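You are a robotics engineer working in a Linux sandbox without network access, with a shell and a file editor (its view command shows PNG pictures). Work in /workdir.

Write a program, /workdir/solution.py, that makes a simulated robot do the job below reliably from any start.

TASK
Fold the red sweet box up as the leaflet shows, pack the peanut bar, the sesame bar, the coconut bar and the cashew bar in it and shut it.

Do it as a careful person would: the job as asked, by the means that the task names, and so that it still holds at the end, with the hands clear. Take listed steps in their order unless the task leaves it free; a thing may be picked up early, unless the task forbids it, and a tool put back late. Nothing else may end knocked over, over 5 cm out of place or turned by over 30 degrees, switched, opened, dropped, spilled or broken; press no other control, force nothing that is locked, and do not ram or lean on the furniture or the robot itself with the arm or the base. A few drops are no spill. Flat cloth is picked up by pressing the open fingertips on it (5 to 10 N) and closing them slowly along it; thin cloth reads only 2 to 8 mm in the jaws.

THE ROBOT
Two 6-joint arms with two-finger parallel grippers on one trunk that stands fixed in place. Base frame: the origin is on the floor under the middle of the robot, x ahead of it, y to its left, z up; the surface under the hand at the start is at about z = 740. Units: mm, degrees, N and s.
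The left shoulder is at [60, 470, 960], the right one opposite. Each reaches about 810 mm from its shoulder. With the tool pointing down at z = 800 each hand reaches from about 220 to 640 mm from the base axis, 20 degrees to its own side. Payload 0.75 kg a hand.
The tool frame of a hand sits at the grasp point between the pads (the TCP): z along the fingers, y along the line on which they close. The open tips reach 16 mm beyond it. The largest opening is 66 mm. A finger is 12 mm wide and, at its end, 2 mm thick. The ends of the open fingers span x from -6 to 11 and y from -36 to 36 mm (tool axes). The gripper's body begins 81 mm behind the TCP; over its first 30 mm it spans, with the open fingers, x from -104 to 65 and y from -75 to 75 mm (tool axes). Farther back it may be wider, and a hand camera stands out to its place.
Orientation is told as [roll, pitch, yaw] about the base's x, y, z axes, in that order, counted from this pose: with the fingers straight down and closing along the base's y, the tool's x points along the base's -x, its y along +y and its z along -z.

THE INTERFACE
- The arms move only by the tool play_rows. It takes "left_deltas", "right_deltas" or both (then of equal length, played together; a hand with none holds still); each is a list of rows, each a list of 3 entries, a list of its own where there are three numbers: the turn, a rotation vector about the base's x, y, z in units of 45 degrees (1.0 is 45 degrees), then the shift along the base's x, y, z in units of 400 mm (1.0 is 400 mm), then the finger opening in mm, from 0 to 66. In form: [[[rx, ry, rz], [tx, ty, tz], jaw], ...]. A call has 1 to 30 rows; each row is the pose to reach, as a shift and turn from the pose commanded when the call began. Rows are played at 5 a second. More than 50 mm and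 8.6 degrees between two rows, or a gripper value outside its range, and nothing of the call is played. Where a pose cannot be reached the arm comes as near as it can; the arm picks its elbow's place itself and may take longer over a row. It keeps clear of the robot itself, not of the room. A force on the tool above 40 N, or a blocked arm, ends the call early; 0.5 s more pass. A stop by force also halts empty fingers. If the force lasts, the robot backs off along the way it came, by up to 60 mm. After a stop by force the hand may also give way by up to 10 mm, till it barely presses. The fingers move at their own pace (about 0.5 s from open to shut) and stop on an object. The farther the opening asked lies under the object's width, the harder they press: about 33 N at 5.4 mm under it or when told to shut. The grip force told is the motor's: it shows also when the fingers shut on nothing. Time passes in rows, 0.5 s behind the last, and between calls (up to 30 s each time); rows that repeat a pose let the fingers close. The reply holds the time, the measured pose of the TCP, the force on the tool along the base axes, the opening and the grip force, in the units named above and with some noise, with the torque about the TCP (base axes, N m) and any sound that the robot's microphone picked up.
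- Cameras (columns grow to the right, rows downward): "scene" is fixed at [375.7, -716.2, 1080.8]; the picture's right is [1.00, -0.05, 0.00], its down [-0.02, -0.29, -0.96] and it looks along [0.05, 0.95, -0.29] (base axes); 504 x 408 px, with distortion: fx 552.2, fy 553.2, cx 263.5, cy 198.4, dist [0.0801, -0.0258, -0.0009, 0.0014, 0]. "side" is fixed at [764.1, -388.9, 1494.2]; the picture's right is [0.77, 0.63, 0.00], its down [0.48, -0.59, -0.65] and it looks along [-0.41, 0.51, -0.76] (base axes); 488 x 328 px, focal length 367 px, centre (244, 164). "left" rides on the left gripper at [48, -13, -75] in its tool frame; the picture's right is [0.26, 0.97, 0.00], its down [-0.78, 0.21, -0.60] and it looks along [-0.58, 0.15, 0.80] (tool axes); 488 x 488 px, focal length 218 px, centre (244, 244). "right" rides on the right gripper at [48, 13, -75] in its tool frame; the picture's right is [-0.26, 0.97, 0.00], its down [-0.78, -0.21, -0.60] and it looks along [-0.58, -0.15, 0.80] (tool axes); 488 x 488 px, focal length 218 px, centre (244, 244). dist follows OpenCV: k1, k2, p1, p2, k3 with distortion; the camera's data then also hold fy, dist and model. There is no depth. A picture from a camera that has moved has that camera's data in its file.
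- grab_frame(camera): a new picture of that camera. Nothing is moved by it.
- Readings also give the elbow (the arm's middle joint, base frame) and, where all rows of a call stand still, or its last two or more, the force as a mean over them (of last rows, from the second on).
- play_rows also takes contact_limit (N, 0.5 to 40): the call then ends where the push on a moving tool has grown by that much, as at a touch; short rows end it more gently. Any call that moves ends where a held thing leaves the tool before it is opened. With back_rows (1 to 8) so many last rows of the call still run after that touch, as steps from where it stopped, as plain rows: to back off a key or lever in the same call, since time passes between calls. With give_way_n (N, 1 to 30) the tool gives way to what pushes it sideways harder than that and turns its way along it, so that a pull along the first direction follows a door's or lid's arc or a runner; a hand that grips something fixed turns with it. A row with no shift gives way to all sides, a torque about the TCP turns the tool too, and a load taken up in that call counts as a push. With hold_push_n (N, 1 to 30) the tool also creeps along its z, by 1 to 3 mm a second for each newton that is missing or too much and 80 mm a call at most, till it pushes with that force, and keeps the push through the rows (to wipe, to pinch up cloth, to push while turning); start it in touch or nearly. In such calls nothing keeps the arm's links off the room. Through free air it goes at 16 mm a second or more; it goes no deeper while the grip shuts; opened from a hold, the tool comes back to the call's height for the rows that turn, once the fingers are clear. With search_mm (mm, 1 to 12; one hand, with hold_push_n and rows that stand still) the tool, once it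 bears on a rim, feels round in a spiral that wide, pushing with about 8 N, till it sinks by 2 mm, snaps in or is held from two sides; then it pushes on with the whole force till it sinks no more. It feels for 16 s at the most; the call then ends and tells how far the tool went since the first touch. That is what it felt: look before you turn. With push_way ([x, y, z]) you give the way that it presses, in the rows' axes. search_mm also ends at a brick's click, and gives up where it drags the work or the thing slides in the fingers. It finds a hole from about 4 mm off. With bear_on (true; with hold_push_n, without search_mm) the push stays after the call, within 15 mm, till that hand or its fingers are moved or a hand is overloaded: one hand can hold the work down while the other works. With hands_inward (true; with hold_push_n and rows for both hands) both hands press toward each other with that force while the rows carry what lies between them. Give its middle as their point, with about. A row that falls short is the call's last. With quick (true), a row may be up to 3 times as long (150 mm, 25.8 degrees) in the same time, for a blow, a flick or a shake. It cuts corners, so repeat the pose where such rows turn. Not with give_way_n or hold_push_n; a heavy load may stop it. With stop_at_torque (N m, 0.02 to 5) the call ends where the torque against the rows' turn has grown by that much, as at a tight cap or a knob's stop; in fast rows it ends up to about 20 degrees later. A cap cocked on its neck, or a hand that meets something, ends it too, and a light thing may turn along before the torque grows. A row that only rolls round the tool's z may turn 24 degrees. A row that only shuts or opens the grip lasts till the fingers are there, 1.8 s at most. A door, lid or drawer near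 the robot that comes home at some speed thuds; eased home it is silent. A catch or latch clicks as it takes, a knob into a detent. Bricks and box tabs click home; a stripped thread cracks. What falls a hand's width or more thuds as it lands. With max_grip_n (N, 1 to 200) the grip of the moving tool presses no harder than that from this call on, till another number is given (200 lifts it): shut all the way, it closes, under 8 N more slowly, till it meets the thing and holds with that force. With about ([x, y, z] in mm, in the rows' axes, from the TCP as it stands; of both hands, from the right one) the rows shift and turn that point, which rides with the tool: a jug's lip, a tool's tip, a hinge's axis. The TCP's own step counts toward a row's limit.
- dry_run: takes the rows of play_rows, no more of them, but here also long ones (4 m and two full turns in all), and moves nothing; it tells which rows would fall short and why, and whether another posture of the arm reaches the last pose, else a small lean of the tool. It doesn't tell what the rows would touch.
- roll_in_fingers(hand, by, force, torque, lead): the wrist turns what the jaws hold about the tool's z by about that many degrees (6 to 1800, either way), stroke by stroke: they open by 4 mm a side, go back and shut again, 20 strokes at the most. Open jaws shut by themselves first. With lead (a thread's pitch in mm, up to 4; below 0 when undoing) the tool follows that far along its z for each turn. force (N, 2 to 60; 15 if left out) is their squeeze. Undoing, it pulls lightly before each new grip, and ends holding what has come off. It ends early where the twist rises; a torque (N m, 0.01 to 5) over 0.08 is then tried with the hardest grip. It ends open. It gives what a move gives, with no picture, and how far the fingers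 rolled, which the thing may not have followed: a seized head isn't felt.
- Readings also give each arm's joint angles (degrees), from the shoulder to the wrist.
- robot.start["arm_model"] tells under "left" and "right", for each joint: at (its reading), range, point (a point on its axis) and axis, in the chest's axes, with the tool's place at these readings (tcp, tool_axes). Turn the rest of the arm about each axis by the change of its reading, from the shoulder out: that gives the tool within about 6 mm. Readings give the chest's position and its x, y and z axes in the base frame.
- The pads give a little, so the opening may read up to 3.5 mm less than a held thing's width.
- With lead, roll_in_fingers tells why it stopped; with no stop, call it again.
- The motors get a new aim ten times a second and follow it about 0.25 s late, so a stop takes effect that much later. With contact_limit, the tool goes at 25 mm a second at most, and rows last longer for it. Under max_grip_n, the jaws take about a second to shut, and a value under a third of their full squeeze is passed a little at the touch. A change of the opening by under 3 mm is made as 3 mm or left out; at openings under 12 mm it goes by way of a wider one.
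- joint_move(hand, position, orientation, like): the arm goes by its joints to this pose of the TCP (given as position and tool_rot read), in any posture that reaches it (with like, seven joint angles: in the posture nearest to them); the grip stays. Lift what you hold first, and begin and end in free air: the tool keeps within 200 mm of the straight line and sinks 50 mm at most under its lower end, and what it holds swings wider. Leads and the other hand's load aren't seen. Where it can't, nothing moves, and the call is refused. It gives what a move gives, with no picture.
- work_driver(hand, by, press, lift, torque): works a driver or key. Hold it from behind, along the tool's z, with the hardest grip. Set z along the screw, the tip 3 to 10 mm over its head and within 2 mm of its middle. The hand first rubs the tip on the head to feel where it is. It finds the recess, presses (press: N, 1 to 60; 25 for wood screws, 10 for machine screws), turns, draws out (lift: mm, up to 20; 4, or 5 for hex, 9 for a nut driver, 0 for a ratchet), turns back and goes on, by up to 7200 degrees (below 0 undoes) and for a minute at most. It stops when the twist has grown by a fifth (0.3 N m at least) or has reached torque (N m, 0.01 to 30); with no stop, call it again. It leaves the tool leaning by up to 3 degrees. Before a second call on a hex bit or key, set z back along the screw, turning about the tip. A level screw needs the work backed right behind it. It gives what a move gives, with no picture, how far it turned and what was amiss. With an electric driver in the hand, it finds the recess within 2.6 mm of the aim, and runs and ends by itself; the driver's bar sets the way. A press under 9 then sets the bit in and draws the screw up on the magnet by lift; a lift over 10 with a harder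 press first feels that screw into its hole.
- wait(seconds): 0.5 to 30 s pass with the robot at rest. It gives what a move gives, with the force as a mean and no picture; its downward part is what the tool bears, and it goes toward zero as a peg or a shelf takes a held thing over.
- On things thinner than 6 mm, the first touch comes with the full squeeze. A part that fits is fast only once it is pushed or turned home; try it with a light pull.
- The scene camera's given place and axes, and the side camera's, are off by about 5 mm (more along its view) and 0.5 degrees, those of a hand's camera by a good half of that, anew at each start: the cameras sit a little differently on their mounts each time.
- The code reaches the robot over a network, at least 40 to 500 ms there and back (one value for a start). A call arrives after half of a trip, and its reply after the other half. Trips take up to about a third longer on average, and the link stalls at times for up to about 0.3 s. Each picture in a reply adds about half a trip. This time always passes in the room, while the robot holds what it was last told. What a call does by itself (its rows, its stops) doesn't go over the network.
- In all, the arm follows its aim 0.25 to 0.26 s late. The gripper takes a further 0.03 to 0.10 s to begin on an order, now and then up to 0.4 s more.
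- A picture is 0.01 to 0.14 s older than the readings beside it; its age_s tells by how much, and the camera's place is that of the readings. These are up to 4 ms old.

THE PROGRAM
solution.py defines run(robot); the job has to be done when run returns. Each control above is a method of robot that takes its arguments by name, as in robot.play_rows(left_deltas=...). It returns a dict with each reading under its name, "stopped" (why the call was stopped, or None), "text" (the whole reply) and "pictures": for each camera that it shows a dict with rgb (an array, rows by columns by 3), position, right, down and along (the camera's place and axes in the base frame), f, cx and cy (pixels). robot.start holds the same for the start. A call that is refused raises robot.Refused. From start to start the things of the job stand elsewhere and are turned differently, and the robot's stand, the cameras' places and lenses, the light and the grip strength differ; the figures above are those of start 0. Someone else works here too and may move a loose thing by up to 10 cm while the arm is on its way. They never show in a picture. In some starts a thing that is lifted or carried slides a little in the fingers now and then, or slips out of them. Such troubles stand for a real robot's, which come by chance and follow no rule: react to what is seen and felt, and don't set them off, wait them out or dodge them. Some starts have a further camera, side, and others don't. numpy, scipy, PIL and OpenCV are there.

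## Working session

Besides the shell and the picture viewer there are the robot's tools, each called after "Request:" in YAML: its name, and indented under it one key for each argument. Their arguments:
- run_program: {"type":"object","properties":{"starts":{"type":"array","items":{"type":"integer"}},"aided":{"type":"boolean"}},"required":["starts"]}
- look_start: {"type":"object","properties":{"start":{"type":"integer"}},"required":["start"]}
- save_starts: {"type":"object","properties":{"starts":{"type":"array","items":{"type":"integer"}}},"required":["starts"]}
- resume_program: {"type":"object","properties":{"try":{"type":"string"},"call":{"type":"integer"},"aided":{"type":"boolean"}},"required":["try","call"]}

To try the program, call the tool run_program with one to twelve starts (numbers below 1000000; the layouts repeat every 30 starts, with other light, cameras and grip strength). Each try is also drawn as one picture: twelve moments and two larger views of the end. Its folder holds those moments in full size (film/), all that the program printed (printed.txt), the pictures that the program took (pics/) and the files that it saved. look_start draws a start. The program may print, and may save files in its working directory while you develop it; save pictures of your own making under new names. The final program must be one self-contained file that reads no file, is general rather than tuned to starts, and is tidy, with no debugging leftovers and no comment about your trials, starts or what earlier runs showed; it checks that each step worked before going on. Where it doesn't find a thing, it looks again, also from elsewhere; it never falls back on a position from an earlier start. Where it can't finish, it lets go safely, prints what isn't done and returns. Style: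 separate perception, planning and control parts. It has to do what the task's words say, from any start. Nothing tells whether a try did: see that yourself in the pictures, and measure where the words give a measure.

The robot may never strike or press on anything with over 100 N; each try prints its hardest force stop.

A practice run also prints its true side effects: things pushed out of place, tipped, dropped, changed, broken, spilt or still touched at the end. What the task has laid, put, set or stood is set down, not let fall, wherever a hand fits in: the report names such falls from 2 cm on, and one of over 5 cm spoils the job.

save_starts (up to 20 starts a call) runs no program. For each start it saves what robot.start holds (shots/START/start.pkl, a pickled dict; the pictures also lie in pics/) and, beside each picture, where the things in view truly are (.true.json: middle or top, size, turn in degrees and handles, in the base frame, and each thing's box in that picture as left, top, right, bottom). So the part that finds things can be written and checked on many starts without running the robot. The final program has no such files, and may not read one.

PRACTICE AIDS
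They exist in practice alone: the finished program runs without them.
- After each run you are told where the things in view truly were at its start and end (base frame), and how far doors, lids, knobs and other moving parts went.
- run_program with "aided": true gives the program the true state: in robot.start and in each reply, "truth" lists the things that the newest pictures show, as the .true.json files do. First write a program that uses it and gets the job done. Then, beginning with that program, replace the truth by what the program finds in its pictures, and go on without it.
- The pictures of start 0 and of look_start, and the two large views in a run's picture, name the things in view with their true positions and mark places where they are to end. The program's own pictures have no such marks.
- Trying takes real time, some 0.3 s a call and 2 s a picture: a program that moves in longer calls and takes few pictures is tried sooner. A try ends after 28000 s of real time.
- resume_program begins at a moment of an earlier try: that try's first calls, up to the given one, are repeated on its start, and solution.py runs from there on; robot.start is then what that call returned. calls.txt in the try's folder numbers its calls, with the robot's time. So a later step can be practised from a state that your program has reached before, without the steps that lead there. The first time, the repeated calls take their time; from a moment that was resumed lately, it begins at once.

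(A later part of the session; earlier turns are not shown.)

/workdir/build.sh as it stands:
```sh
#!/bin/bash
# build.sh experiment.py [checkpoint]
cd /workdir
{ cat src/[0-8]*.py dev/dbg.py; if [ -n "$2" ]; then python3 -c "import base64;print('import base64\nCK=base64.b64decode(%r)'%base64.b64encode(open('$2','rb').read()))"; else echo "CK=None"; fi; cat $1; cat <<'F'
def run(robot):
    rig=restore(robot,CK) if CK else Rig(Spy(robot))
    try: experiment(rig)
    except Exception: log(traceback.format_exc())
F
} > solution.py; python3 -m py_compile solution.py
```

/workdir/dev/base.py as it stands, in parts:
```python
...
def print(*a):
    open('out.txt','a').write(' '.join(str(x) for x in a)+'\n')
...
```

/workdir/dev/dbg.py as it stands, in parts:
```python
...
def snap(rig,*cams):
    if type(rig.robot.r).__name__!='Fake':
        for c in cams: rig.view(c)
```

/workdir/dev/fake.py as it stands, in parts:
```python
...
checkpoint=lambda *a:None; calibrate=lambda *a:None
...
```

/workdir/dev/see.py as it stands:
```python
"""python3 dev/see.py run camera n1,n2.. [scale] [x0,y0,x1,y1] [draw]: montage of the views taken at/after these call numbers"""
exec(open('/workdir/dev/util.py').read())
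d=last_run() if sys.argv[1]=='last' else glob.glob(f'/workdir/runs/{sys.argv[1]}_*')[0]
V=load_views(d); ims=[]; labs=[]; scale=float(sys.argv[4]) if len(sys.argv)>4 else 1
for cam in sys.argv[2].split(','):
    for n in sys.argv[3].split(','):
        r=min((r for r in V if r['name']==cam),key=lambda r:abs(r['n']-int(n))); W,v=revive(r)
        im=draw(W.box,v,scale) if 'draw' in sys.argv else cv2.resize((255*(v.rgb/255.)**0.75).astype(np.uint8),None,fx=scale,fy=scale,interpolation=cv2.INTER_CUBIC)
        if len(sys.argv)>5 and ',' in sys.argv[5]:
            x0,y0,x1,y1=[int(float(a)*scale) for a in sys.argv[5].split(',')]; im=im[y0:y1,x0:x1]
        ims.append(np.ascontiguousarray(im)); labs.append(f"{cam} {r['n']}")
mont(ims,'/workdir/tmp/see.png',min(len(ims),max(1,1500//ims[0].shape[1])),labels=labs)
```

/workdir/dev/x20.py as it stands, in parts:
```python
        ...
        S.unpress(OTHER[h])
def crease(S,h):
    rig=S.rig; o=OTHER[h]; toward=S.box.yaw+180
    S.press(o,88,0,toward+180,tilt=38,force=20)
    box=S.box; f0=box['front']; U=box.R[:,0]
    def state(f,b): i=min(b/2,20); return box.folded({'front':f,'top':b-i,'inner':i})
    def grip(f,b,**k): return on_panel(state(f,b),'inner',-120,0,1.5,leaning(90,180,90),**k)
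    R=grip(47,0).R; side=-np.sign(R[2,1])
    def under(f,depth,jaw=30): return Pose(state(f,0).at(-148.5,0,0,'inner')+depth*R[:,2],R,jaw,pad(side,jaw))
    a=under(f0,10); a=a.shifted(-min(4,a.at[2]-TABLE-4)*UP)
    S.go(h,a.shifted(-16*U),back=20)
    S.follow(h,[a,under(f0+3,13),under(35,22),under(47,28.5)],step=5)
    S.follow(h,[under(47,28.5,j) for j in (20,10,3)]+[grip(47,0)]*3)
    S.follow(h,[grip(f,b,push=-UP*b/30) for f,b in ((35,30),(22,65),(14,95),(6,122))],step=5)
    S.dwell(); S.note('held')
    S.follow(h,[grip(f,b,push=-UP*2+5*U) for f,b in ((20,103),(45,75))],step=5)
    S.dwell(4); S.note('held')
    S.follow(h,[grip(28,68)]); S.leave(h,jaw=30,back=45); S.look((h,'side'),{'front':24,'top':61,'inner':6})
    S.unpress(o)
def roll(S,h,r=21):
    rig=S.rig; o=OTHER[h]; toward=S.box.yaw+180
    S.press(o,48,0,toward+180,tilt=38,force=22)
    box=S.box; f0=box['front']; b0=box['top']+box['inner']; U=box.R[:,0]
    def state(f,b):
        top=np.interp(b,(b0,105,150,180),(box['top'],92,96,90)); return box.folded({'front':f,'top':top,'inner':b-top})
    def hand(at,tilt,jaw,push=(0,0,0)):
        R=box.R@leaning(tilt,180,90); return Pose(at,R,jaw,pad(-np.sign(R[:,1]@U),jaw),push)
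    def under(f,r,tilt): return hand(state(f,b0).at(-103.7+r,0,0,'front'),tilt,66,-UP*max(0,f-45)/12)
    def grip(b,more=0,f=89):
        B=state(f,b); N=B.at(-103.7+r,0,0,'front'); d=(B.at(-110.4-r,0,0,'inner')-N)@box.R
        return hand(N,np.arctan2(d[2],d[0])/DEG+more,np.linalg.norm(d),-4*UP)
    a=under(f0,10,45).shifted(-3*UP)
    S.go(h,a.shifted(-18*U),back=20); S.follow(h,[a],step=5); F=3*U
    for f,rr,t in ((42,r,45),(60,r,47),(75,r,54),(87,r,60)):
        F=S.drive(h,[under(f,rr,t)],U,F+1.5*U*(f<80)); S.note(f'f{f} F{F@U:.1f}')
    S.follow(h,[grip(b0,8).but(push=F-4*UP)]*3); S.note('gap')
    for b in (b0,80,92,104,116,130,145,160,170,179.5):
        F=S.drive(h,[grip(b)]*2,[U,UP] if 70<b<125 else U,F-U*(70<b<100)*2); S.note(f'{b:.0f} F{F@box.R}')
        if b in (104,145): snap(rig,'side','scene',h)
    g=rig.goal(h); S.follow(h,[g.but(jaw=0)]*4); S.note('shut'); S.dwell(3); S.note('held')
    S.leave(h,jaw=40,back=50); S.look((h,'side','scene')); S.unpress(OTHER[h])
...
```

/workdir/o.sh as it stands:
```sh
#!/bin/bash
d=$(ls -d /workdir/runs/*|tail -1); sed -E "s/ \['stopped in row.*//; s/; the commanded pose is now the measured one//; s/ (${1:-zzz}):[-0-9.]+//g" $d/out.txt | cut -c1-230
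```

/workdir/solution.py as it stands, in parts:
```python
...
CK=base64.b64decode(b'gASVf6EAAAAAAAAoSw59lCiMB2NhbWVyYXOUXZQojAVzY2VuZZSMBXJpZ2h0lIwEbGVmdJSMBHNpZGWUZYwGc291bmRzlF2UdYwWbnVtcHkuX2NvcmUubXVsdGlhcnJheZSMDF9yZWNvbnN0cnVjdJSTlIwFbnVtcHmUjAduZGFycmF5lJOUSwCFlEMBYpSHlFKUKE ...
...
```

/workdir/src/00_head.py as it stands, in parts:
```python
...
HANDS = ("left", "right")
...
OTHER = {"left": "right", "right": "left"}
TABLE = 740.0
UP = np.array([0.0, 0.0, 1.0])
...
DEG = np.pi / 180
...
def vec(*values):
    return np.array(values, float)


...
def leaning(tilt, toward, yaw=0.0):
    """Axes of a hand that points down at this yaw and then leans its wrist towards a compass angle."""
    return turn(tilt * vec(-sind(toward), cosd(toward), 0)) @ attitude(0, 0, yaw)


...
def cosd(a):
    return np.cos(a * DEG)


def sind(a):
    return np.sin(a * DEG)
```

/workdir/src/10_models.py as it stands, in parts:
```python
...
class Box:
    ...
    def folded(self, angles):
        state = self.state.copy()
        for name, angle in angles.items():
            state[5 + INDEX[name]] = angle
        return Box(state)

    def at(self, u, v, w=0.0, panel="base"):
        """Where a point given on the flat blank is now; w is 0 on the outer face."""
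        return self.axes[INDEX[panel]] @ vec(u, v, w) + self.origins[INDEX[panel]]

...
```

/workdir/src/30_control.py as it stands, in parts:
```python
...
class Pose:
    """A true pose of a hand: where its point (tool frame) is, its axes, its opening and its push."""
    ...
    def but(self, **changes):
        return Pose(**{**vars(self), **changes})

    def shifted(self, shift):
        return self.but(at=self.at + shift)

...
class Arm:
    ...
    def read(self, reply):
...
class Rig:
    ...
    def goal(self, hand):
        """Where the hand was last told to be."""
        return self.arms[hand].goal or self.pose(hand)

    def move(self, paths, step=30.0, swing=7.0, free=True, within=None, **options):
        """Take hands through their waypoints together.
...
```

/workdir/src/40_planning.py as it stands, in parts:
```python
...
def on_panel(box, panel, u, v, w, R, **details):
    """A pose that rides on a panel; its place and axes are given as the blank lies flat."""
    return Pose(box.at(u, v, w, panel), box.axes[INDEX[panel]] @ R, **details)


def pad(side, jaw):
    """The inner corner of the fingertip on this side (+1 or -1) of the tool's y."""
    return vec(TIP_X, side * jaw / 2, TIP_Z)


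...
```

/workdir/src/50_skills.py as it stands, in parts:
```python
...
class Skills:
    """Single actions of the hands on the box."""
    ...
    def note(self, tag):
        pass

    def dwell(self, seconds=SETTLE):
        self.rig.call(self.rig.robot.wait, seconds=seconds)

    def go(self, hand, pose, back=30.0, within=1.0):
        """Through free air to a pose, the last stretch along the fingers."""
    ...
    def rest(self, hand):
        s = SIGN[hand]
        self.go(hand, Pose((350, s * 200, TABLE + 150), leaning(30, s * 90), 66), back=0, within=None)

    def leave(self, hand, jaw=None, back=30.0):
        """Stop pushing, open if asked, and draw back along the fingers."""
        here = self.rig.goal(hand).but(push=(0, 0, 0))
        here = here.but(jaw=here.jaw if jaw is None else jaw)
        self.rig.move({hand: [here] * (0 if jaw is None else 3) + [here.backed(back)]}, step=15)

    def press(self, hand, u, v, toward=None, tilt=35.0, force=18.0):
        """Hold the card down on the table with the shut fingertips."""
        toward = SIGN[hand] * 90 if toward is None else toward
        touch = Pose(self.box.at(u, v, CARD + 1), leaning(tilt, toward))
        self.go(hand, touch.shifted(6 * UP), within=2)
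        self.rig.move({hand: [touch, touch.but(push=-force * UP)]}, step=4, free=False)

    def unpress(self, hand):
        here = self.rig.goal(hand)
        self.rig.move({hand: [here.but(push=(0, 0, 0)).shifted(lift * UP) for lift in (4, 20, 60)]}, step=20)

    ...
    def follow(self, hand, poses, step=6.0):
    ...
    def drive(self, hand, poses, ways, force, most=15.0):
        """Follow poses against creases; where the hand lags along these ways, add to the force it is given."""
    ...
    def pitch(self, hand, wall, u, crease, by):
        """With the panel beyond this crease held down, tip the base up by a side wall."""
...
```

```bash
cd /workdir && python3 - <<'E'
s=open('dev/x20.py').read()
head=s[:s.index('def roll(')]
open('dev/x21.py','w').write(head+'''def fronthand(box,at,tilt,jaw,push=(0,0,0)):
    R=box.R@leaning(tilt,180,90); return Pose(at,R,jaw,pad(-np.sign(R[:,1]@box.R[:,0]),jaw),push)
def front_up(S,h):
    rig=S.rig; o=OTHER[h]; toward=S.box.yaw+180
    S.press(o,5,0,toward+180,tilt=35,force=22)
    box=S.box; U=box.R[:,0]
    def under(f,r): return fronthand(box,box.folded({'front':f}).at(-103.7+r,0,0,'front'),45,66,-UP*max(0,f-45)/12)
    a=under(box['front'],8).shifted(-3*UP)
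    S.go(h,a.shifted(-18*U),back=20); S.follow(h,[a],step=5); F=3*U
    for f in (45,60,75,87):
        F=S.drive(h,[under(f,10)],U,F+U); S.note(f'f{f} F{F@U:.1f}')
    S.dwell(); S.note('held'); snap(rig,'side','scene',h,o)
    rig.move({h:[under(70,10),under(45,10).shifted(-5*U)]},step=8,free=False); S.leave(h,back=40)
    S.look((h,'side'),{'front':53}); S.unpress(o)
def roll(S,h,rn=16,rf=18,fe=87):
    rig=S.rig; o=OTHER[h]; toward=S.box.yaw+180
    S.press(o,45,0,toward+180,tilt=38,force=22)
    box=S.box; f0=box['front']; b0=box['top']+box['inner']; U=box.R[:,0]
    def state(f,b):
        top=np.interp(b,(b0,100,150,180),(box['top'],90,94,90)); return box.folded({'front':f,'top':top,'inner':b-top})
    def under(f,tilt): return fronthand(box,state(f,b0).at(-103.7+rn,0,0,'front'),tilt,66,-UP*2)
    def grip(b,more=0):
        B=state(np.interp(b,(110,170),(fe,90)),b); N=B.at(-103.7+rn,0,0,'front'); d=(B.at(-110.4-rf,0,0,'inner')-N)@box.R
        return fronthand(box,N,max(-3,np.arctan2(d[2],d[0])/DEG+more),np.linalg.norm(d))
    a=under(f0,46); S.go(h,a.shifted(-8*U),back=20); S.follow(h,[a],step=4); F=2*U
    for f,t in ((65,48),(78,52),(fe,56)):
        F=S.drive(h,[under(f,t)],U,F+2*U); S.note(f'f{f} F{F@U:.1f}')
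    F=F-2*UP; S.follow(h,[grip(b0,6).but(push=F)]*3); S.note('gap')
    for b,du,dw in ((b0+6,-2,-2),(82,-2,-2),(94,-1,-1),(106,0,0),(118,0,0),(130,1,0),(145,1,0),(160,1,1),(170,1,1),(179.5,0,1)):
        F=S.drive(h,[grip(b)]*2,[U,UP] if b<125 else U,F+du*U+dw*UP); S.note(f'{b:.0f} F{F@box.R}')
        if b in (106,145): snap(rig,'side','scene',h,o)
    g=rig.goal(h); S.follow(h,[g.but(jaw=0)]*4); S.note('shut'); S.dwell(3); S.note('held')
    S.leave(h,jaw=40,back=50); S.look((h,'side','scene')); S.unpress(OTHER[h])
def experiment(rig):
    S=Skills(rig); h='left'; o='right'
    if CK is None: S.look((),{'left side':86,'right side':86,'front':20,'top':64,**{a+b:80 for a in HANDS for b in (' front ear',' back ear')}})
    front_up(S,h); checkpoint(rig,'frontup')
    roll(S,h); checkpoint(rig,'rolled')
''')
E
python3 dev/fake.py dev/x21.py 393 45 -80
```

```text
  - f45 F4.0 l[ 35  30 116  93  29 -39] r[47 54 69 42 42 18]
  - f60 F5.0 l[ 36  29 115  92  29 -36] r[47 54 69 42 42 18]
  - f75 F6.0 l[ 36  29 114  90  28 -34] r[47 54 69 42 42 18]
  - f87 F7.0 l[ 37  30 113  89  28 -32] r[47 54 69 42 42 18]
  - held l[ 37  30 113  89  28 -32] r[47 54 69 42 42 18]
  - f65 F4.0 l[ 35  31 116  99  31 -44] r[42 50 79 52 40  4]
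  - f78 F6.0 l[ 35  32 116 106  35 -51] r[42 50 79 52 40  4]
  - f87 F8.0 l[ 34  33 117 111  39 -57] r[42 50 79 52 40  4]
  - gap l[ 32  36 119 117  45 -65] r[42 50 79 52 40  4]
  - 70 F[ 6.  0. -4.] l[ 34  33 116 105  34 -51] r[42 50 79 52 40  4]
  - 82 F[ 4.  0. -6.] l[ 37  31 113  90  27 -34] r[42 50 79 52 40  4]
  - 94 F[ 3.  0. -7.] l[ 39  31 110  66  24  -9] r[42 50 79 52 40  4]
  - 106 F[ 3.  0. -7.] l[ 41  31 105  43  25  14] r[42 50 79 52 40  4]
  - 118 F[ 3.  0. -7.] l[ 43  32 101  26  30  32] r[42 50 79 52 40  4]
  - 130 F[ 4.  0. -7.] l[44 34 95 14 37 44] r[42 50 79 52 40  4]
  - 145 F[ 5.  0. -7.] l[47 38 88  4 48 54] r[42 50 79 52 40  4]
   ? call 28  left {'hand': -6}
  - 160 F[ 6.  0. -6.] l[48 42 80 -1 59 59] r[42 50 79 52 40  4]
   ? call 29  left {'hand': -6}
  - 170 F[ 7.  0. -5.] l[49 42 79 -1 60 59] r[42 50 79 52 40  4]
   ? call 30  left {'hand': -5}
  - 180 F[ 7.  0. -4.] l[49 42 79 -1 60 59] r[42 50 79 52 40  4]
   ? call 31  left {'hand': -5}
  - shut l[49 42 79 -1 60 59] r[42 50 79 52 40  4]
  - held l[49 42 79 -1 60 59] r[42 50 79 52 40  4]
   ? call 33  left {'hand': -5}
   ? call 34  right {'hand': -8}
calls 34 rows 187 cpu 1
```

```bash
cd /workdir && ./build.sh dev/x21.py runs/032_start2/creased.ck && echo built
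```

```text
built
```

Request:
resume_program:
  try: "032_start2"
  call: 168
  aided: true

```text
start 2: the program ran to its end; ended at 544 s after 74 calls; force stops 0; side effects: none; picture: runs/033_start2/film.png
truly, at the start (base frame, mm): red sweet box middle [380.0, -21.0, 741.0], turned -91.0 degrees; peanut bar middle [338.0, 253.0, 748.0], turned -105.0 degrees; red sweet box inside top [381.0, -21.0, 743.0], turned -91.0 degrees; sesame bar middle [489.0, 209.0, 748.0], turned 85.0 degrees; coconut bar middle [281.0, -263.0, 748.0], turned 62.0 degrees; cashew bar middle [376.0, -287.0, 748.0], turned 52.0 degrees; red sweet box right side middle [377.0, -144.0, 741.0], turned to 0.0 degrees (shut 90.0, open 0.0); red sweet box right back ear middle [459.0, -145.0, 741.0], turned to 0.0 degrees (shut 90.0, open 0.0); red sweet box right front ear middle [292.0, -141.0, 741.0], turned to -0.0 degrees (shut 90.0, open 0.0); red sweet box back wall middle [463.0, -24.0, 741.0], turned to -0.0 degrees (shut 90.0, open 0.0); red sweet box right lid wing middle [541.0, -138.0, 741.0], turned to 0.0 degrees (shut 90.0, open 0.0); red sweet box front wall middle [296.0, -19.0, 741.0], turned to -0.0 degrees (shut 90.0, open 0.0); red sweet box wall top middle [273.0, -19.0, 741.0], turned to -0.0 degrees (shut 90.0, open 0.0); red sweet box inner wall middle [249.0, -18.0, 741.0], turned to 0.0 degrees (shut 90.0, open 0.0); red sweet box lid middle [541.0, -26.0, 741.0], turned to -0.0 degrees (shut 90.0, open 0.0); red sweet box left front ear middle [298.0, 103.0, 741.0], turned to -0.0 degrees (shut 90.0, open 0.0)
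truly, at the end (base frame, mm): red sweet box middle [390.0, 40.0, 742.0], turned -171.0 degrees; peanut bar middle [338.0, 253.0, 748.0], turned -105.0 degrees; red sweet box inside top [391.0, 38.0, 743.0], turned -171.0 degrees; sesame bar middle [490.0, 213.0, 748.0], turned 84.0 degrees; coconut bar middle [281.0, -263.0, 748.0], turned 62.0 degrees; cashew bar middle [376.0, -287.0, 748.0], turned 52.0 degrees; red sweet box inner wall middle [379.0, 106.0, 790.0], turned to 32.6 degrees (shut 90.0, open 0.0); red sweet box wall top middle [376.0, 125.0, 777.0], turned to 64.8 degrees (shut 90.0, open 0.0); red sweet box front wall middle [378.0, 114.0, 758.0], turned to 52.7 degrees (shut 90.0, open 0.0); red sweet box back wall middle [404.0, -42.0, 742.0], turned to 0.0 degrees (shut 90.0, open 0.0); red sweet box left back ear middle [479.0, -10.0, 763.0], turned to 79.0 degrees (shut 90.0, open 0.0); red sweet box left front ear middle [456.0, 113.0, 763.0], turned to 85.8 degrees (shut 90.0, open 0.0); red sweet box right back ear middle [322.0, -35.0, 763.0], turned to 79.8 degrees (shut 90.0, open 0.0); red sweet box right front ear middle [304.0, 89.0, 764.0], turned to 84.3 degrees (shut 90.0, open 0.0); red sweet box left side middle [491.0, 57.0, 762.0], turned to 88.3 degrees (shut 90.0, open 0.0); red sweet box lid middle [416.0, -119.0, 742.0], turned to -0.0 degrees (shut 90.0, open 0.0)
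truly, parts that move: red sweet box right side turns from 90 (shut) to 0 (open) degrees: 0 at the start, 0 to 146.3 on the way, 86.4 at the end; red sweet box right back ear turns from 90 (shut) to 0 (open) degrees: 0 at the start, -27.9 to 135.8 on the way, 79.8 at the end; red sweet box right front ear turns from 90 (shut) to 0 (open) degrees: -0 at the start, -27.9 to 135.2 on the way, 84.3 at the end; red sweet box back wall turns from 90 (shut) to 0 (open) degrees: -0 at the start, -0.5 to 8.7 on the way, 0 at the end; red sweet box right lid wing turns from 90 (shut) to 0 (open) degrees: 0 at the start, 0 to 0 on the way, 0 at the end; red sweet box front wall turns from 90 (shut) to 0 (open) degrees: -0 at the start, -0 to 91.9 on the way, 52.7 at the end; red sweet box wall top turns from 90 (shut) to 0 (open) degrees: -0 at the start, -0 to 110.4 on the way, 64.8 at the end; red sweet box inner wall turns from 90 (shut) to 0 (open) degrees: 0 at the start, 0 to 58.3 on the way, 32.6 at the end
```

```bash
cd /workdir && ./o.sh 'lbe|rbe'
```

```text
178 f45 F5.2  l[-87.6  -1.2  19.9] e[-2.  -1.2 -2.5] f[ -3   1 -11] g66 front:40.0 top:64.4 ls:84.8 lfe:79.8 rs:84.3 rfe:79.5 box[392  45 741] y-81
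181 f60 F10.8  l[-80.2  -1.2  25.7] e[-0.7 -1.2 -2. ] f[-5  3 -9] g66 front:56.5 top:64.4 ls:82.9 lfe:82.7 rs:82.3 rfe:82.3 box[392  45 741] y-81
182 f75 F11.2  l[-71.   -1.3  30.7] e[ 1.1 -1.3 -0.4] f[ -5   3 -10] g66 front:76.6 top:64.4 ls:82.2 lfe:86.9 rs:81.3 rfe:86.7 box[392  45 741] y-81
186 f87 F6.8  l[-63.7  -2.3  31.7] e[ 2.  -2.3 -0.8] f[-10  -3   5] g66 front:91.6 top:61.0 ls:82.5 lfe:100.6 rs:81.6 rfe:101.6 box[392  45 741] y-81
187 held  l[-63.4  -2.2  31.7] e[ 2.3 -2.2 -0.8] f[-9 -2  5] g66 front:91.8 top:61.0 ls:82.4 lfe:102.7 rs:81.6 rfe:102.0 box[392  45 741] y-81
195 look ('left', 'side') 338 [389.4  44.5 -80.6] front:52.8 top:61.0 ls:82.3 lfe:81.4 rs:81.6 rfe:80.8 box[392  45 741] y-81
CHECKPOINT frontup 196
205 f65 F4.0  l[-74.5  -1.6  22.7] e[ 0.  -1.6 -1. ] f[-1  1  4] g66 front:63.0 top:61.0 ls:81.6 lfe:83.6 rfe:83.1 box[392  44 741] y-81
206 f78 F4.9  l[-67.5  -1.9  25.5] e[ 1.8 -1.9 -0.3] f[-1  2  2] g66 front:80.6 top:61.0 ls:81.5 lfe:87.6 rfe:87.4 box[392  44 741] y-81
207 f87 F6.1  l[-64.2  -1.8  25.8] e[ 1.2 -1.8 -0.7] f[-3  2  4] g66 front:88.7 top:60.4 ls:81.6 lfe:96.7 rfe:97.2 box[392  44 741] y-81
   ? call 208  left {'table': -1}
208 gap  l[-62.9  -5.5  25.6] e[ 2.5 -5.5 -0.8] f[-3  1  5] g38 front:91.4 top:59.7 ls:81.9 lfe:100.5 rfe:101.2 box[392  44 741] y-80
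211 67 F[-1.2  0.   0.8]  l[-64.3  -2.3  25.9] e[ 1.1 -2.3 -0.5] f[-2 -2 -6] g37 front:88.0 top:66.8 inner:2.1 ls:82.3 lfe:96.6 rfe:96.6 box[392  44 741] y-80
213 82 F[ 0.5 -0.  -5. ]  l[-66.9   2.5  27.8] e[-1.5  2.5  1.3] f[-2 -1  0] g35 front:86.2 top:76.4 inner:3.0 ls:84.7 lfe:94.5 rfe:94.5 box[392  44 741] y-80
214 94 F[ 0.4 -0.  -6.2]  l[-66.8   2.5  26.1] e[-1.4  2.5 -0.4] f[-1  0 -1] g32 front:85.2 top:91.5 inner:4.2 ls:88.7 lfe:92.2 rfe:92.3 box[392  44 741] y-80
215 106 F[ 1.4 -0.  -6.8]  l[-66.7   2.5  26.5] e[-1.3  2.5  0. ] f[-10  -6  12] g28 front:84.4 top:95.2 inner:12.1 ls:90.0 lfe:90.0 rfe:90.1 box[392  44 741] y-80
220 118 F[ 1.8 -0.  -7.4]  l[-65.5   3.   27.1] e[-0.3  3.   0.6] f[-11  -6  12] g27 front:86.1 top:94.3 inner:20.6 ls:90.2 lfe:90.6 rs:90.2 box[392  44 741] y-80
221 130 F[ 2.4 -0.  -7.4]  l[-64.1   3.2  26.9] e[0.9 3.2 0.4] f[-11  -7  10] g24 front:88.0 top:98.2 inner:27.6 ls:90.4 lfe:89.4 rs:90.5 box[393  44 741] y-80
222 145 F[ 2.6 -0.  -7.4]  l[-63.1   3.4  26.6] e[1.6 3.4 0. ] f[-12  -7  11] g21 front:88.6 top:98.4 inner:39.8 ls:90.5 lfe:89.5 rs:90.6 box[393  44 741] y-80
   ? call 227  left {'hand': -6}
227 160 F[ 3.  -0.  -6.4]  l[-63.2   3.5  26.7] e[1.1 3.5 0.1] f[-13  -7   8] g17 front:89.8 top:98.4 inner:55.5 ls:90.5 rs:90.6 box[393  44 741] y-80
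   ? call 228  left {'hand': -6}
   ? call 229  left {'hand': -6}
   ? call 230  left {'hand': -6}
   ? call 231  left {'hand': -6}
231 170 F[-0.7 -0.  -5.4]  l[-61.9   3.7  26.6] e[2.2 3.7 0. ] f[-4 -3 10] g17 front:90.0 top:97.9 inner:56.8 ls:90.5 rs:90.6 box[393  44 741] y-80
   ? call 232  left {'hand': -5}
   ? call 233  left {'hand': -5}
   ? call 234  left {'hand': -5}
   ? call 235  left {'hand': -5}
235 180 F[-7.5 -0.  -4.4]  l[-61.2   4.3  26.9] e[2.9 4.3 0.3] f[17  1  0] g17 front:89.5 top:97.9 inner:57.5 ls:90.5 rs:90.6 box[393  44 741] y-80
   ? call 236  left {'hand': -5}
236 shut  l[-61.6   4.3  26.9] e[2.5 4.3 0.3] f[15  2  0] g16 front:89.1 top:98.0 inner:57.9 ls:90.5 rs:90.6 box[393  44 741] y-80
237 held  l[-61.8   4.5  27. ] e[2.3 4.5 0.4] f[13  1 -2] g16 front:88.8 top:98.0 inner:58.3 ls:90.5 rs:90.6 box[393  45 741] y-81
   ? call 238  left {'hand': -5}
241 look ('left', 'side', 'scene') 480 [390.5  44.3 -80.5] front:53.0 top:64.9 inner:32.6 ls:88.3 rs:86.4 rfe:84.4 box[393  45 741] y-81
   ? call 242  right {'hand': -8}
CHECKPOINT rolled 242
```

```bash
cd /workdir && rm -f tmp/*.png && python3 dev/see.py last right,left 226,241 1.5 && python3 - <<'E'
import json,glob
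f=sorted(glob.glob('shots/2/pics/*side.true.json')+glob.glob('shots/2/pics/*scene.true.json'))[0]
for t in json.load(open(f)) if isinstance(json.load(open(f)),list) else json.load(open(f))['things']:
    if 'inner' in t['name'] or t['name']=='red sweet box' or 'inside' in t['name'] or 'top' in t['name']: print(t)
E
```

```text
{'name': 'red sweet box', 'centre': [380.0, -21.0, 741.0], 'size': [203.0, 125.0, 3.0], 'yaw': -91.0, 'tilt': 0, 'foot_top_z': [740.0, 743.0], 'box': [192, 233, 306, 289]}
{'name': 'red sweet box inside', 'top': [381.0, -21.0, 743.0], 'size': [176.0, 88.0], 'yaw': -91.0}
{'name': 'red sweet box wall top', 'centre': [273.0, -19.0, 741.0], 'moves': 'turns', 'axis': [0.03, 1.0, 0.0], 'pivot': [276.0, -19.0, 741.0], 'now': -0.0, 'shut_open': [90.0, 0.0], 'box': [298, 244, 332, 294]}
{'name': 'red sweet box inner wall', 'centre': [249.0, -18.0, 741.0], 'handles': [[237.0, -18.0, 741.0]], 'moves': 'turns', 'axis': [0.03, 1.0, 0.0], 'pivot': [269.0, -19.0, 741.0], 'now': 0.0, 'shut_open': [90.0, 0.0], 'box': [303, 245, 354, 297]}
```

View /workdir/tmp/see.png

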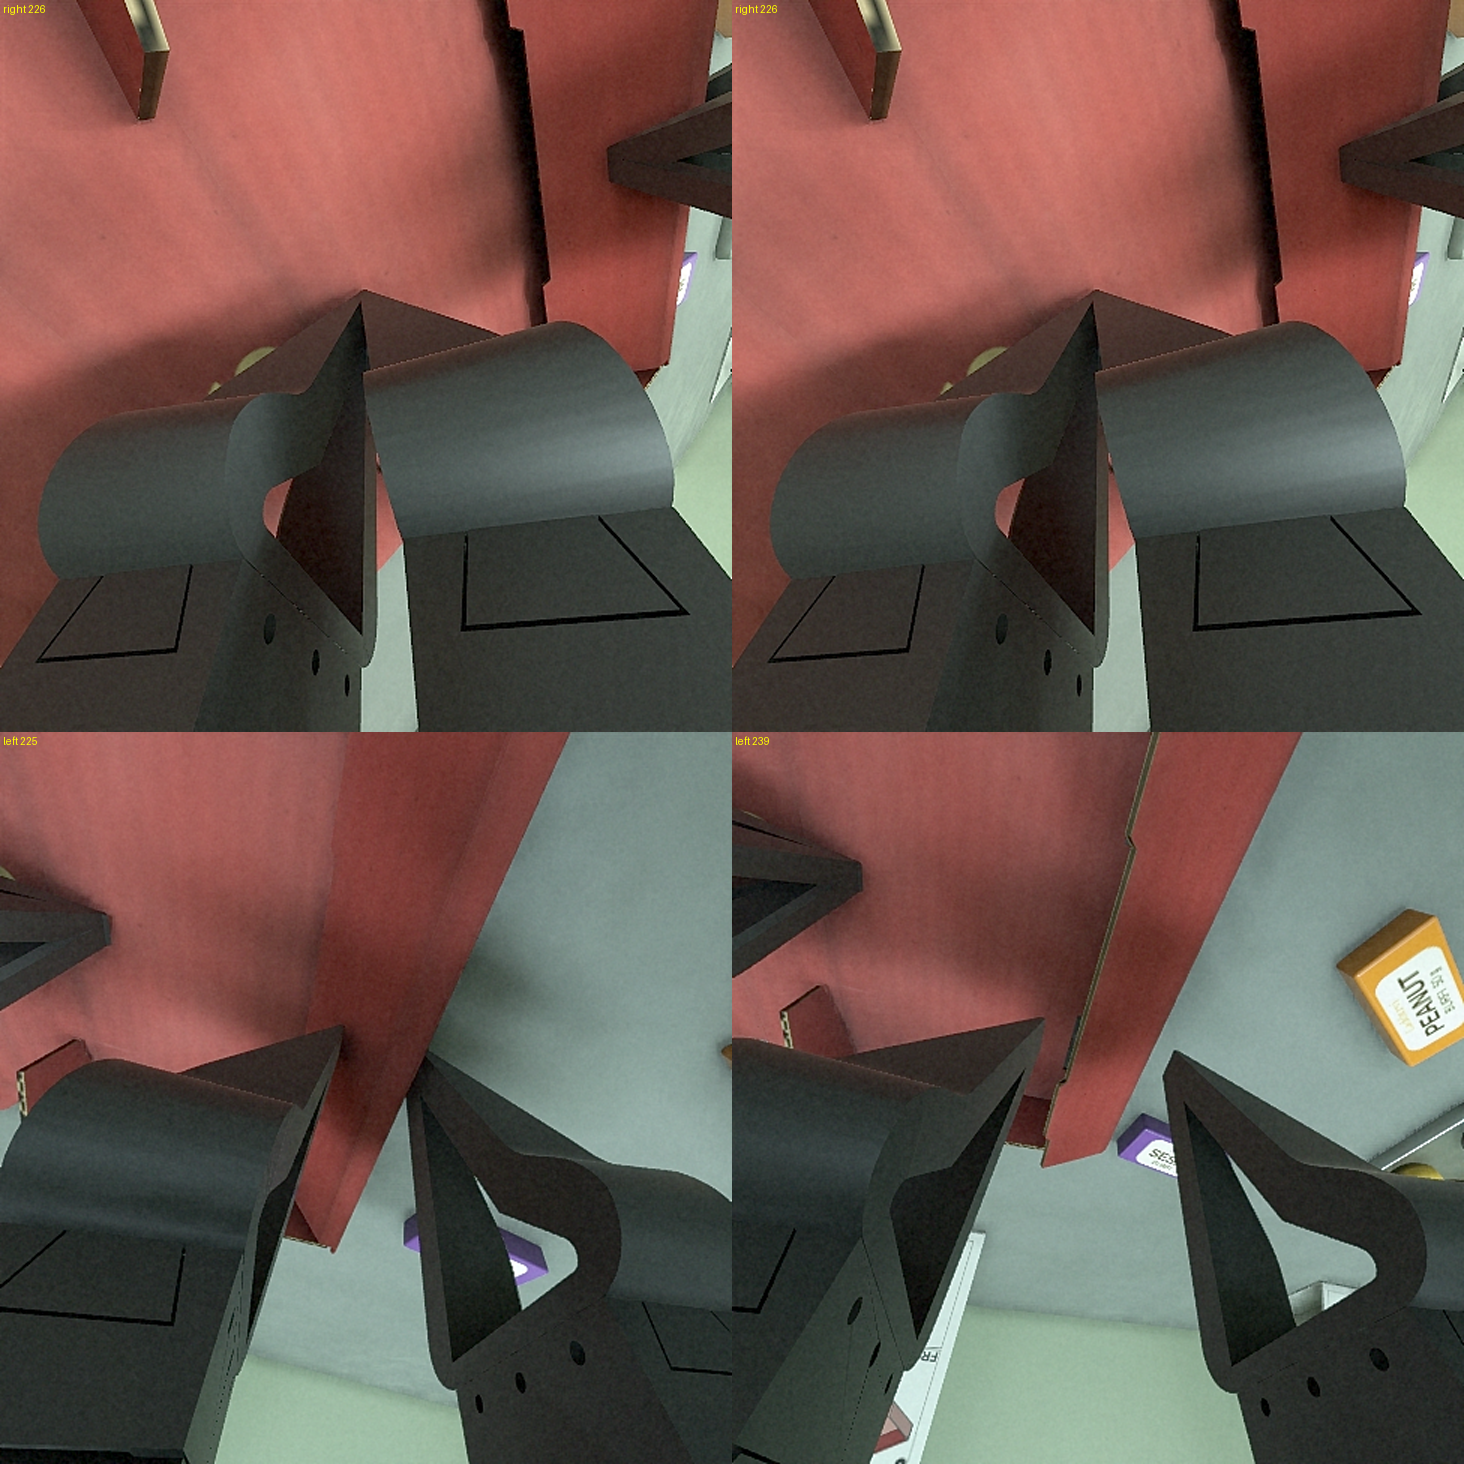

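```bash
cd /workdir && python3 - <<'E'
s=open('dev/x21.py').read()
a=s.index('def crease('); b=s.index('def fronthand('); c=s.index('def roll(')
open('dev/x22.py','w').write(s[:a]+'''def crease(S,h):
    rig=S.rig; o=OTHER[h]; toward=S.box.yaw+180
    S.press(o,88,0,toward+180,tilt=38,force=20)
    box=S.box; f0=box['front']; U=box.R[:,0]
    def state(f,b): return box.folded({'front':f,'top':0,'inner':b})
    def grip(f,b,**k): return on_panel(state(f,b),'inner',-121,0,1.5,leaning(90,180,90),**k)
    R=grip(47,0).R; side=-np.sign(R[2,1])
    def under(f,depth,jaw=30): return Pose(state(f,0).at(-148.5,0,0,'inner')+depth*R[:,2],R,jaw,pad(side,jaw))
    a=under(f0,10); a=a.shifted(-min(4,a.at[2]-TABLE-4)*UP)
    S.go(h,a.shifted(-16*U),back=20)
    S.follow(h,[a,under(f0+3,13),under(35,22),under(47,27.5)],step=5)
    S.follow(h,[under(47,27.5,j) for j in (20,10,3)]+[grip(47,0)]*3); snap(rig,h); S.note('pinched')
    for f,b,dn,out in ((25,25,5,4),(4,48,9,5),(2,80,11,4),(2,124,11,3)):
        S.follow(h,[grip(f,b,push=-UP*dn-U*out)],step=5); snap(rig,h); S.note(f'{f},{b}')
    S.dwell(); S.note('held')
    S.follow(h,[grip(f,b,push=p) for f,b,p in ((20,100,-4*UP),(48,76,4*U-2*UP))],step=5)
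    S.dwell(4); S.note('held')
    S.follow(h,[grip(26,72)]); S.leave(h,jaw=30,back=45); S.look((h,'side'),{'front':22,'top':3,'inner':70})
    S.unpress(o)
'''+s[b:c]+'''def roll(S,h,rn=14,rf=20,fe=86):
    rig=S.rig; o=OTHER[h]; toward=S.box.yaw+180
    S.press(o,46,0,toward+180,tilt=38,force=22)
    box=S.box; f0=box['front']; b0=box['top']+box['inner']; U=box.R[:,0]
    def state(f,b,top=None):
        top=top or np.interp(b,(b0,max(b0+1,110),180),(box['top'],box['top']+8,68)); return box.folded({'front':f,'top':top,'inner':b-top})
    def under(f,tilt): return fronthand(box,state(f,b0).at(-103.7+rn,0,0,'front'),tilt,66,-UP*2)
    def grip(b,more=0,top=None):
        B=state(np.interp(b,(130,175),(fe,90)),b,top); N=B.at(-103.7+rn,0,0,'front'); d=(B.at(-110.4-rf,0,0,'inner')-N)@box.R
        return fronthand(box,N,max(-3 if top is None else -12,np.arctan2(d[2],d[0])/DEG+more),np.linalg.norm(d))
    a=under(f0,46); S.go(h,a.shifted(-8*U),back=20); S.follow(h,[a],step=4); F=2*U
    for f,t in ((65,48),(78,53),(fe,57)):
        F=S.drive(h,[under(f,t)],U,F+U); S.note(f'f{f} F{F@U:.1f}')
    F=F-2*UP; S.follow(h,[grip(b0,4).but(push=F)]*3); S.note('gap')
    for b,du,dw in ((b0+8,-1,-1),(92,-1,-1),(104,-1,-1),(116,0,-1),(130,0,-1),(145,1,0),(160,1,1),(170,1,1),(179.5,0,1)):
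        F=S.drive(h,[grip(b)]*2,[U,UP] if b<125 else U,F+du*U+dw*UP); S.note(f'{b:.0f} F{F@box.R}')
        if b in (130,170): snap(rig,'side',o)
    g=rig.goal(h); S.follow(h,[g.but(jaw=0)]*4); snap(rig,'side',o); S.note('shut'); checkpoint(rig,'shut')
    S.follow(h,[grip(180,top=90).but(jaw=0,push=F-8*UP)]); S.dwell(3); snap(rig,'side',o); S.note('held')
    S.leave(h,jaw=40,back=50); S.look((h,'side','scene')); S.unpress(OTHER[h])
def experiment(rig):
    S=Skills(rig); h='left'; o='right'
    if CK is None: S.look((),{'left side':86,'right side':86,**{a+b:80 for a in HANDS for b in (' front ear',' back ear')}})
    S.press(h,-88,0,S.box.yaw+180); S.pitch(o,o,25,'front',33); S.look(HANDS+('side',),{'front':16}); checkpoint(rig,'pitched')
    crease(S,h); checkpoint(rig,'creased')
    if S.box['inner']<45: return
    front_up(S,h); checkpoint(rig,'frontup')
    roll(S,h); checkpoint(rig,'rolled')
''')
E
python3 dev/fake.py dev/x22.py 393 45 -80 | grep -v "^  - "
```

```text
   ? call 45  left {'table': 0}
   ? call 53  left {'hand': -5}
   ? call 54  left {'hand': -4}
   ? call 55  left {'hand': -4}
   ? call 56  left {'hand': -19}
   ? call 58  left {'hand': -21, 'inner': 0}
   ? call 59  right {'hand': -24}
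calls 59 rows 404 cpu 2
```

```bash
cd /workdir && sed -i 's/max(-3 if top is None else -12,/max(0 if top is None else -7,/' dev/x22.py && python3 dev/fake.py dev/x22.py 393 45 -80 | grep -v "^  - " && ./build.sh dev/x22.py runs/032_start2/turned.ck
```

```text
   ? call 45  left {'table': 0}
   ? call 56  left {'hand': -11}
   ? call 58  left {'hand': -11}
   ? call 59  right {'hand': -18}
calls 59 rows 404 cpu 2
```

Request:
resume_program:
  try: "032_start2"
  call: 132
  aided: true

```text
start 2: the program ran to its end; ended at 556 s after 115 calls; force stops 0; side effects: none; picture: runs/034_start2/film.png
truly, at the start (base frame, mm): red sweet box middle [380.0, -21.0, 741.0], turned -91.0 degrees; peanut bar middle [338.0, 253.0, 748.0], turned -105.0 degrees; red sweet box inside top [381.0, -21.0, 743.0], turned -91.0 degrees; sesame bar middle [489.0, 209.0, 748.0], turned 85.0 degrees; coconut bar middle [281.0, -263.0, 748.0], turned 62.0 degrees; cashew bar middle [376.0, -287.0, 748.0], turned 52.0 degrees; red sweet box right side middle [377.0, -144.0, 741.0], turned to 0.0 degrees (shut 90.0, open 0.0); red sweet box right back ear middle [459.0, -145.0, 741.0], turned to 0.0 degrees (shut 90.0, open 0.0); red sweet box right front ear middle [292.0, -141.0, 741.0], turned to -0.0 degrees (shut 90.0, open 0.0); red sweet box back wall middle [463.0, -24.0, 741.0], turned to -0.0 degrees (shut 90.0, open 0.0); red sweet box right lid wing middle [541.0, -138.0, 741.0], turned to 0.0 degrees (shut 90.0, open 0.0); red sweet box front wall middle [296.0, -19.0, 741.0], turned to -0.0 degrees (shut 90.0, open 0.0); red sweet box wall top middle [273.0, -19.0, 741.0], turned to -0.0 degrees (shut 90.0, open 0.0); red sweet box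 inner wall middle [249.0, -18.0, 741.0], turned to 0.0 degrees (shut 90.0, open 0.0); red sweet box lid middle [541.0, -26.0, 741.0], turned to -0.0 degrees (shut 90.0, open 0.0); red sweet box left front ear middle [298.0, 103.0, 741.0], turned to -0.0 degrees (shut 90.0, open 0.0)
truly, at the end (base frame, mm): red sweet box middle [390.0, 45.0, 742.0], turned -171.0 degrees; peanut bar middle [338.0, 253.0, 748.0], turned -105.0 degrees; red sweet box inside top [390.0, 43.0, 743.0], turned -171.0 degrees; sesame bar middle [494.0, 212.0, 748.0], turned 89.0 degrees; coconut bar middle [281.0, -263.0, 748.0], turned 62.0 degrees; cashew bar middle [376.0, -287.0, 748.0], turned 52.0 degrees; red sweet box inner wall middle [379.0, 114.0, 788.0], turned to 73.1 degrees (shut 90.0, open 0.0); red sweet box wall top middle [377.0, 132.0, 778.0], turned to 32.2 degrees (shut 90.0, open 0.0); red sweet box front wall middle [378.0, 119.0, 758.0], turned to 52.4 degrees (shut 90.0, open 0.0); red sweet box back wall middle [403.0, -37.0, 742.0], turned to 0.0 degrees (shut 90.0, open 0.0); red sweet box left back ear middle [478.0, -6.0, 763.0], turned to 79.0 degrees (shut 90.0, open 0.0); red sweet box left front ear middle [457.0, 118.0, 763.0], turned to 85.1 degrees (shut 90.0, open 0.0); red sweet box right back ear middle [321.0, -30.0, 763.0], turned to 79.7 degrees (shut 90.0, open 0.0); red sweet box right front ear middle [304.0, 94.0, 764.0], turned to 84.3 degrees (shut 90.0, open 0.0); red sweet box left side middle [491.0, 61.0, 762.0], turned to 87.4 degrees (shut 90.0, open 0.0); red sweet box lid middle [415.0, -114.0, 742.0], turned to -0.0 degrees (shut 90.0, open 0.0)
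truly, parts that move: red sweet box right side turns from 90 (shut) to 0 (open) degrees: 0 at the start, 0 to 146.3 on the way, 86.4 at the end; red sweet box right back ear turns from 90 (shut) to 0 (open) degrees: 0 at the start, -27.9 to 135.8 on the way, 79.7 at the end; red sweet box right front ear turns from 90 (shut) to 0 (open) degrees: -0 at the start, -27.9 to 135.2 on the way, 84.3 at the end; red sweet box back wall turns from 90 (shut) to 0 (open) degrees: -0 at the start, -0.5 to 8.5 on the way, 0 at the end; red sweet box right lid wing turns from 90 (shut) to 0 (open) degrees: 0 at the start, 0 to 0.1 on the way, 0.1 at the end; red sweet box front wall turns from 90 (shut) to 0 (open) degrees: -0 at the start, -0.1 to 92 on the way, 52.4 at the end; red sweet box wall top turns from 90 (shut) to 0 (open) degrees: -0 at the start, -0 to 59.7 on the way, 32.2 at the end; red sweet box inner wall turns from 90 (shut) to 0 (open) degrees: 0 at the start, 0 to 124 on the way, 73.1 at the end
```

```bash
cd /workdir && ./o.sh 'lbe|rbe'
```

```text
143 tipped  r[  -0.7 -102.1   65.6] e[-0.4  0.6 -0.8] f[18 -9  0] g2 front:34.1 ls:86.4 lfe:79.9 rs:86.4 rfe:79.9 box[391  56 777] y-80 TILT34
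150 look ('left', 'right', 'side') 388 [392.8  48.5 -80.7] front:16.9 top:1.1 inner:0.7 ls:86.4 lfe:79.3 rs:86.6 rfe:79.2 box[395  48 743] y-80 TILT1
CHECKPOINT pitched 150
  !call 159 stopped stopped in row 3 (left hand): the held thing left the tool
162 pinched  l[-102.4   -0.3   43.9] e[ 0.1 -0.3 -0.3] f[ 0 -2  0] g4 front:24.5 top:4.3 inner:3.6 back:7.5 lfe:79.3 rfe:79.2 box[395  48 750] y-80 TILT7
164 25,25  l[-111.2   -3.5   24.6] e[ 1.6 -3.5 -5.3] f[10  2  2] g3 front:17.5 top:10.8 inner:13.4 back:2.1 lfe:79.3 rfe:79.2 box[392  51 744] y-80 TILT2
166 4,48  l[-115.7   -5.1    8.3] e[ 1.1 -5.1 -4.9] f[ 4 -4  6] g3 front:5.1 top:12.1 inner:28.3 lfe:79.3 rfe:79.2 box[391  52 741] y-80
168 2,80  top:9.0 inner:69.0 lfe:79.3 rfe:79.2 box[391  52 741] y-80
170 2,124  top:39.4 inner:85.8 lfe:79.3 rfe:79.2 box[391  52 741] y-80
171 held  top:39.4 inner:86.5 lfe:79.3 rfe:79.2 box[391  52 741] y-80
173 held  l[-91.4   5.1  42.7] e[-2.7  5.1 -3.1] f[-18  -6   3] g2 front:47.6 top:25.7 inner:49.5 back:0.8 lfe:81.5 rfe:81.1 box[397  50 742] y-81 TILT1
177 look ('left', 'side') 308 [394.7  47.3 -81.3] front:24.0 top:20.4 inner:46.9 lfe:79.8 rfe:79.5 box[397  50 741] y-81
CHECKPOINT creased 178
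186 f45 F4.8  l[-87.1  -0.5  20.4] e[-1.4 -0.5 -2.1] f[ -1   2 -12] g66 front:42.5 top:20.4 inner:46.9 ls:84.1 lfe:79.8 rs:83.7 rfe:79.5 box[395  49 741] y-82
188 f60 F9.2  l[-80.2   0.   25.8] e[-0.8  0.  -1.9] f[-7  0 -9] g66 front:58.3 top:20.4 inner:46.9 ls:82.3 lfe:82.8 rs:81.8 rfe:82.5 box[395  49 741] y-82
189 f75 F10.5  l[-72.5  -0.4  29.5] e[-0.4 -0.4 -1.7] f[ -5   2 -10] g66 front:75.3 top:20.4 inner:46.9 ls:81.9 lfe:86.5 rs:81.1 rfe:86.3 box[395  49 741] y-82
190 f87 F10.7  l[-64.5  -0.7  30.8] e[ 1.3 -0.7 -1.7] f[-14  -4   5] g66 front:90.9 top:20.4 inner:46.9 ls:81.9 lfe:93.1 rs:81.0 rfe:92.7 box[395  49 741] y-82
191 held  l[-63.8  -0.6  31. ] e[ 1.9 -0.6 -1.5] f[-12  -2   5] g66 front:91.9 top:20.4 inner:46.9 ls:81.6 lfe:102.0 rs:80.8 rfe:100.6 box[395  48 741] y-81
199 look ('left', 'side') 338 [392.6  47.  -81.5] front:52.6 top:20.3 inner:46.9 ls:81.6 lfe:80.8 rs:80.8 rfe:80.2 box[395  48 741] y-81
CHECKPOINT frontup 200
209 f65 F2.6  l[-74.8   0.4  23.5] e[ 0.6  0.4 -1.9] f[0 2 2] g66 front:61.0 top:20.3 inner:46.9 ls:81.0 lfe:82.8 rfe:82.2 box[393  45 741] y-81
210 f78 F3.6  l[-69.6   0.2  25.8] e[ 0.1  0.2 -1.9] f[-1  2  3] g66 front:74.4 top:20.3 inner:46.9 ls:81.0 lfe:86.1 rfe:85.8 box[393  45 741] y-81
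211 f86 F4.1  l[-65.2   0.2  26.9] e[ 0.8  0.2 -1.6] f[-1  1  4] g66 front:84.2 top:20.3 inner:46.9 ls:81.0 lfe:88.3 rfe:88.2 box[393  45 741] y-81
212 gap  l[-63.1  -2.3  27. ] e[ 2.9 -2.3 -1.4] f[0 0 4] g37 front:88.3 top:20.2 inner:46.9 ls:80.8 lfe:89.2 rfe:89.2 box[393  45 741] y-81
215 75 F[-1.7 -0.  -0. ]  l[-64.5  -0.7  28.6] e[ 1.5 -0.7  0.2] f[-1  0 -7] g35 front:86.9 top:22.7 inner:53.7 ls:80.8 lfe:88.9 rfe:88.8 box[393  45 741] y-81
216 92 F[-2.9 -0.  -1.8]  l[-65.1   1.7  29.6] e[0.8 1.7 1.2] f[ 0 -1 -3] g32 front:85.8 top:26.9 inner:63.4 ls:80.8 lfe:88.6 rfe:88.6 box[393  45 741] y-81
217 104 F[-2.6 -0.  -4.4]  l[-67.    2.   29.8] e[-1.   2.   1.4] f[-1 -1 -2] g30 front:83.2 top:30.2 inner:72.6 ls:80.8 lfe:88.0 rfe:87.9 box[393  45 741] y-81
218 116 F[-2.5 -0.  -6. ]  l[-65.9   2.5  29.1] e[0.1 2.5 0.6] f[-5 -6  9] g26 front:84.7 top:32.2 inner:84.0 ls:81.4 lfe:88.4 rfe:88.4 box[393  45 741] y-81
  !call 219 stopped stopped in row 3 (left hand): the held thing left the tool
221 130 F[-2.9 -0.  -7. ]  l[-65.2   2.2  28.9] e[0.8 2.2 0.5] f[ 6  1 -1] g25 front:86.2 top:33.8 inner:94.2 ls:83.2 lfe:88.8 rfe:88.8 box[393  45 741] y-81
224 145 F[-2.2 -0.  -7. ]  l[-64.7   1.5  26.1] e[ 0.7  1.5 -2.4] f[-2 -3  8] g21 front:88.9 top:36.7 inner:111.0 ls:84.7 rs:84.7 rfe:89.4 box[393  45 741] y-81
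   ? call 225  left {'hand': 0}
   ? call 226  left {'hand': 0}
   ? call 227  left {'hand': 0}
  !call 227 stopped stopped in row 1 (left hand): the held thing left the tool
   ? call 228  right {'hand': -3}
   ? call 229  left {'hand': -2}
  !call 229 stopped stopped in row 3 (left hand): the held thing left the tool
   ? call 230  right {'hand': -1}
   ? call 231  left {'hand': 0}
231 160 F[-3.3 -0.  -6. ]  l[-65.1  -1.   26.3] e[-0.4 -1.  -2.3] f[ 0 -2 -1] g16 front:89.8 top:38.4 inner:120.5 ls:86.7 rs:86.7 rfe:89.5 box[391  47 741] y-81
232 170 F[-2.4 -0.  -5. ]  l[-64.1  -0.9  26.1] e[ 0.2 -0.9 -2.5] f[12  5  0] g14 front:90.5 top:38.6 inner:123.7 ls:86.8 rs:86.7 rfe:89.8 box[391  47 741] y-81
235 180 F[-2.6 -0.  -4. ]  l[-63.7  -1.   26.3] e[ 0.4 -1.  -2.3] f[15  6  0] g12 front:90.6 top:42.1 inner:124.0 ls:86.9 rs:86.9 rfe:89.9 box[391  47 741] y-81
238 shut  l[-64.5  -1.2  25.9] e[-0.4 -1.2 -2.7] f[11  5  0] g10 front:90.6 top:48.8 inner:123.7 ls:87.1 rs:87.1 rfe:89.9 box[391  47 741] y-81
CHECKPOINT shut 238
   ? call 239  left {'hand': -11}
242 held  front:90.6 top:59.7 inner:119.7 ls:87.5 rs:87.4 rfe:90.0 box[391  47 741] y-81
   ? call 243  left {'hand': -11, 'inner': 0}
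246 look ('left', 'side', 'scene') 498 [388.5  47.4 -81.1] front:52.7 top:32.2 inner:73.2 ls:87.4 lfe:85.1 rfe:84.4 box[391  48 741] y-81
   ? call 247  right {'hand': -18}
CHECKPOINT rolled 247
```

```bash
cd /workdir && python3 - <<'E'
s=open('dev/x22.py').read()
a=s.index('def experiment(')
open('dev/x23.py','w').write(s[:a]+'''def lever(S,h,depth=16):
    rig=S.rig; o=OTHER[h]; box=S.box; U=box.R[:,0]
    def pose(t,push):
        gap=9.5*cosd(t)+20*sind(t)-min(1.3,t/4)
        p=fronthand(box,box.at(-64.1,0,43),-t,gap,push); return p.but(point=p.point-vec(0,0,depth),jaw=0)
    S.follow(h,[pose(0,-12*UP)]); S.unpress(o); S.rest(o); S.note('free')
    for t in (8,14,20,26):
        S.follow(h,[pose(t,-12*UP)]); snap(rig,'side'); S.note(t)
    S.dwell(3); S.note('held')
    S.follow(h,[pose(t,-12*UP).but(jaw=24) for t in (26,26,26)]); S.leave(h,jaw=36,back=50); S.look((h,'side','scene'))
def experiment(rig):
    S=Skills(rig); h='left'; o='right'
    lever(S,h); checkpoint(rig,'rolled')
''')
E
./build.sh dev/x23.py runs/034_start2/shut.ck
```

```text
(no output)
```

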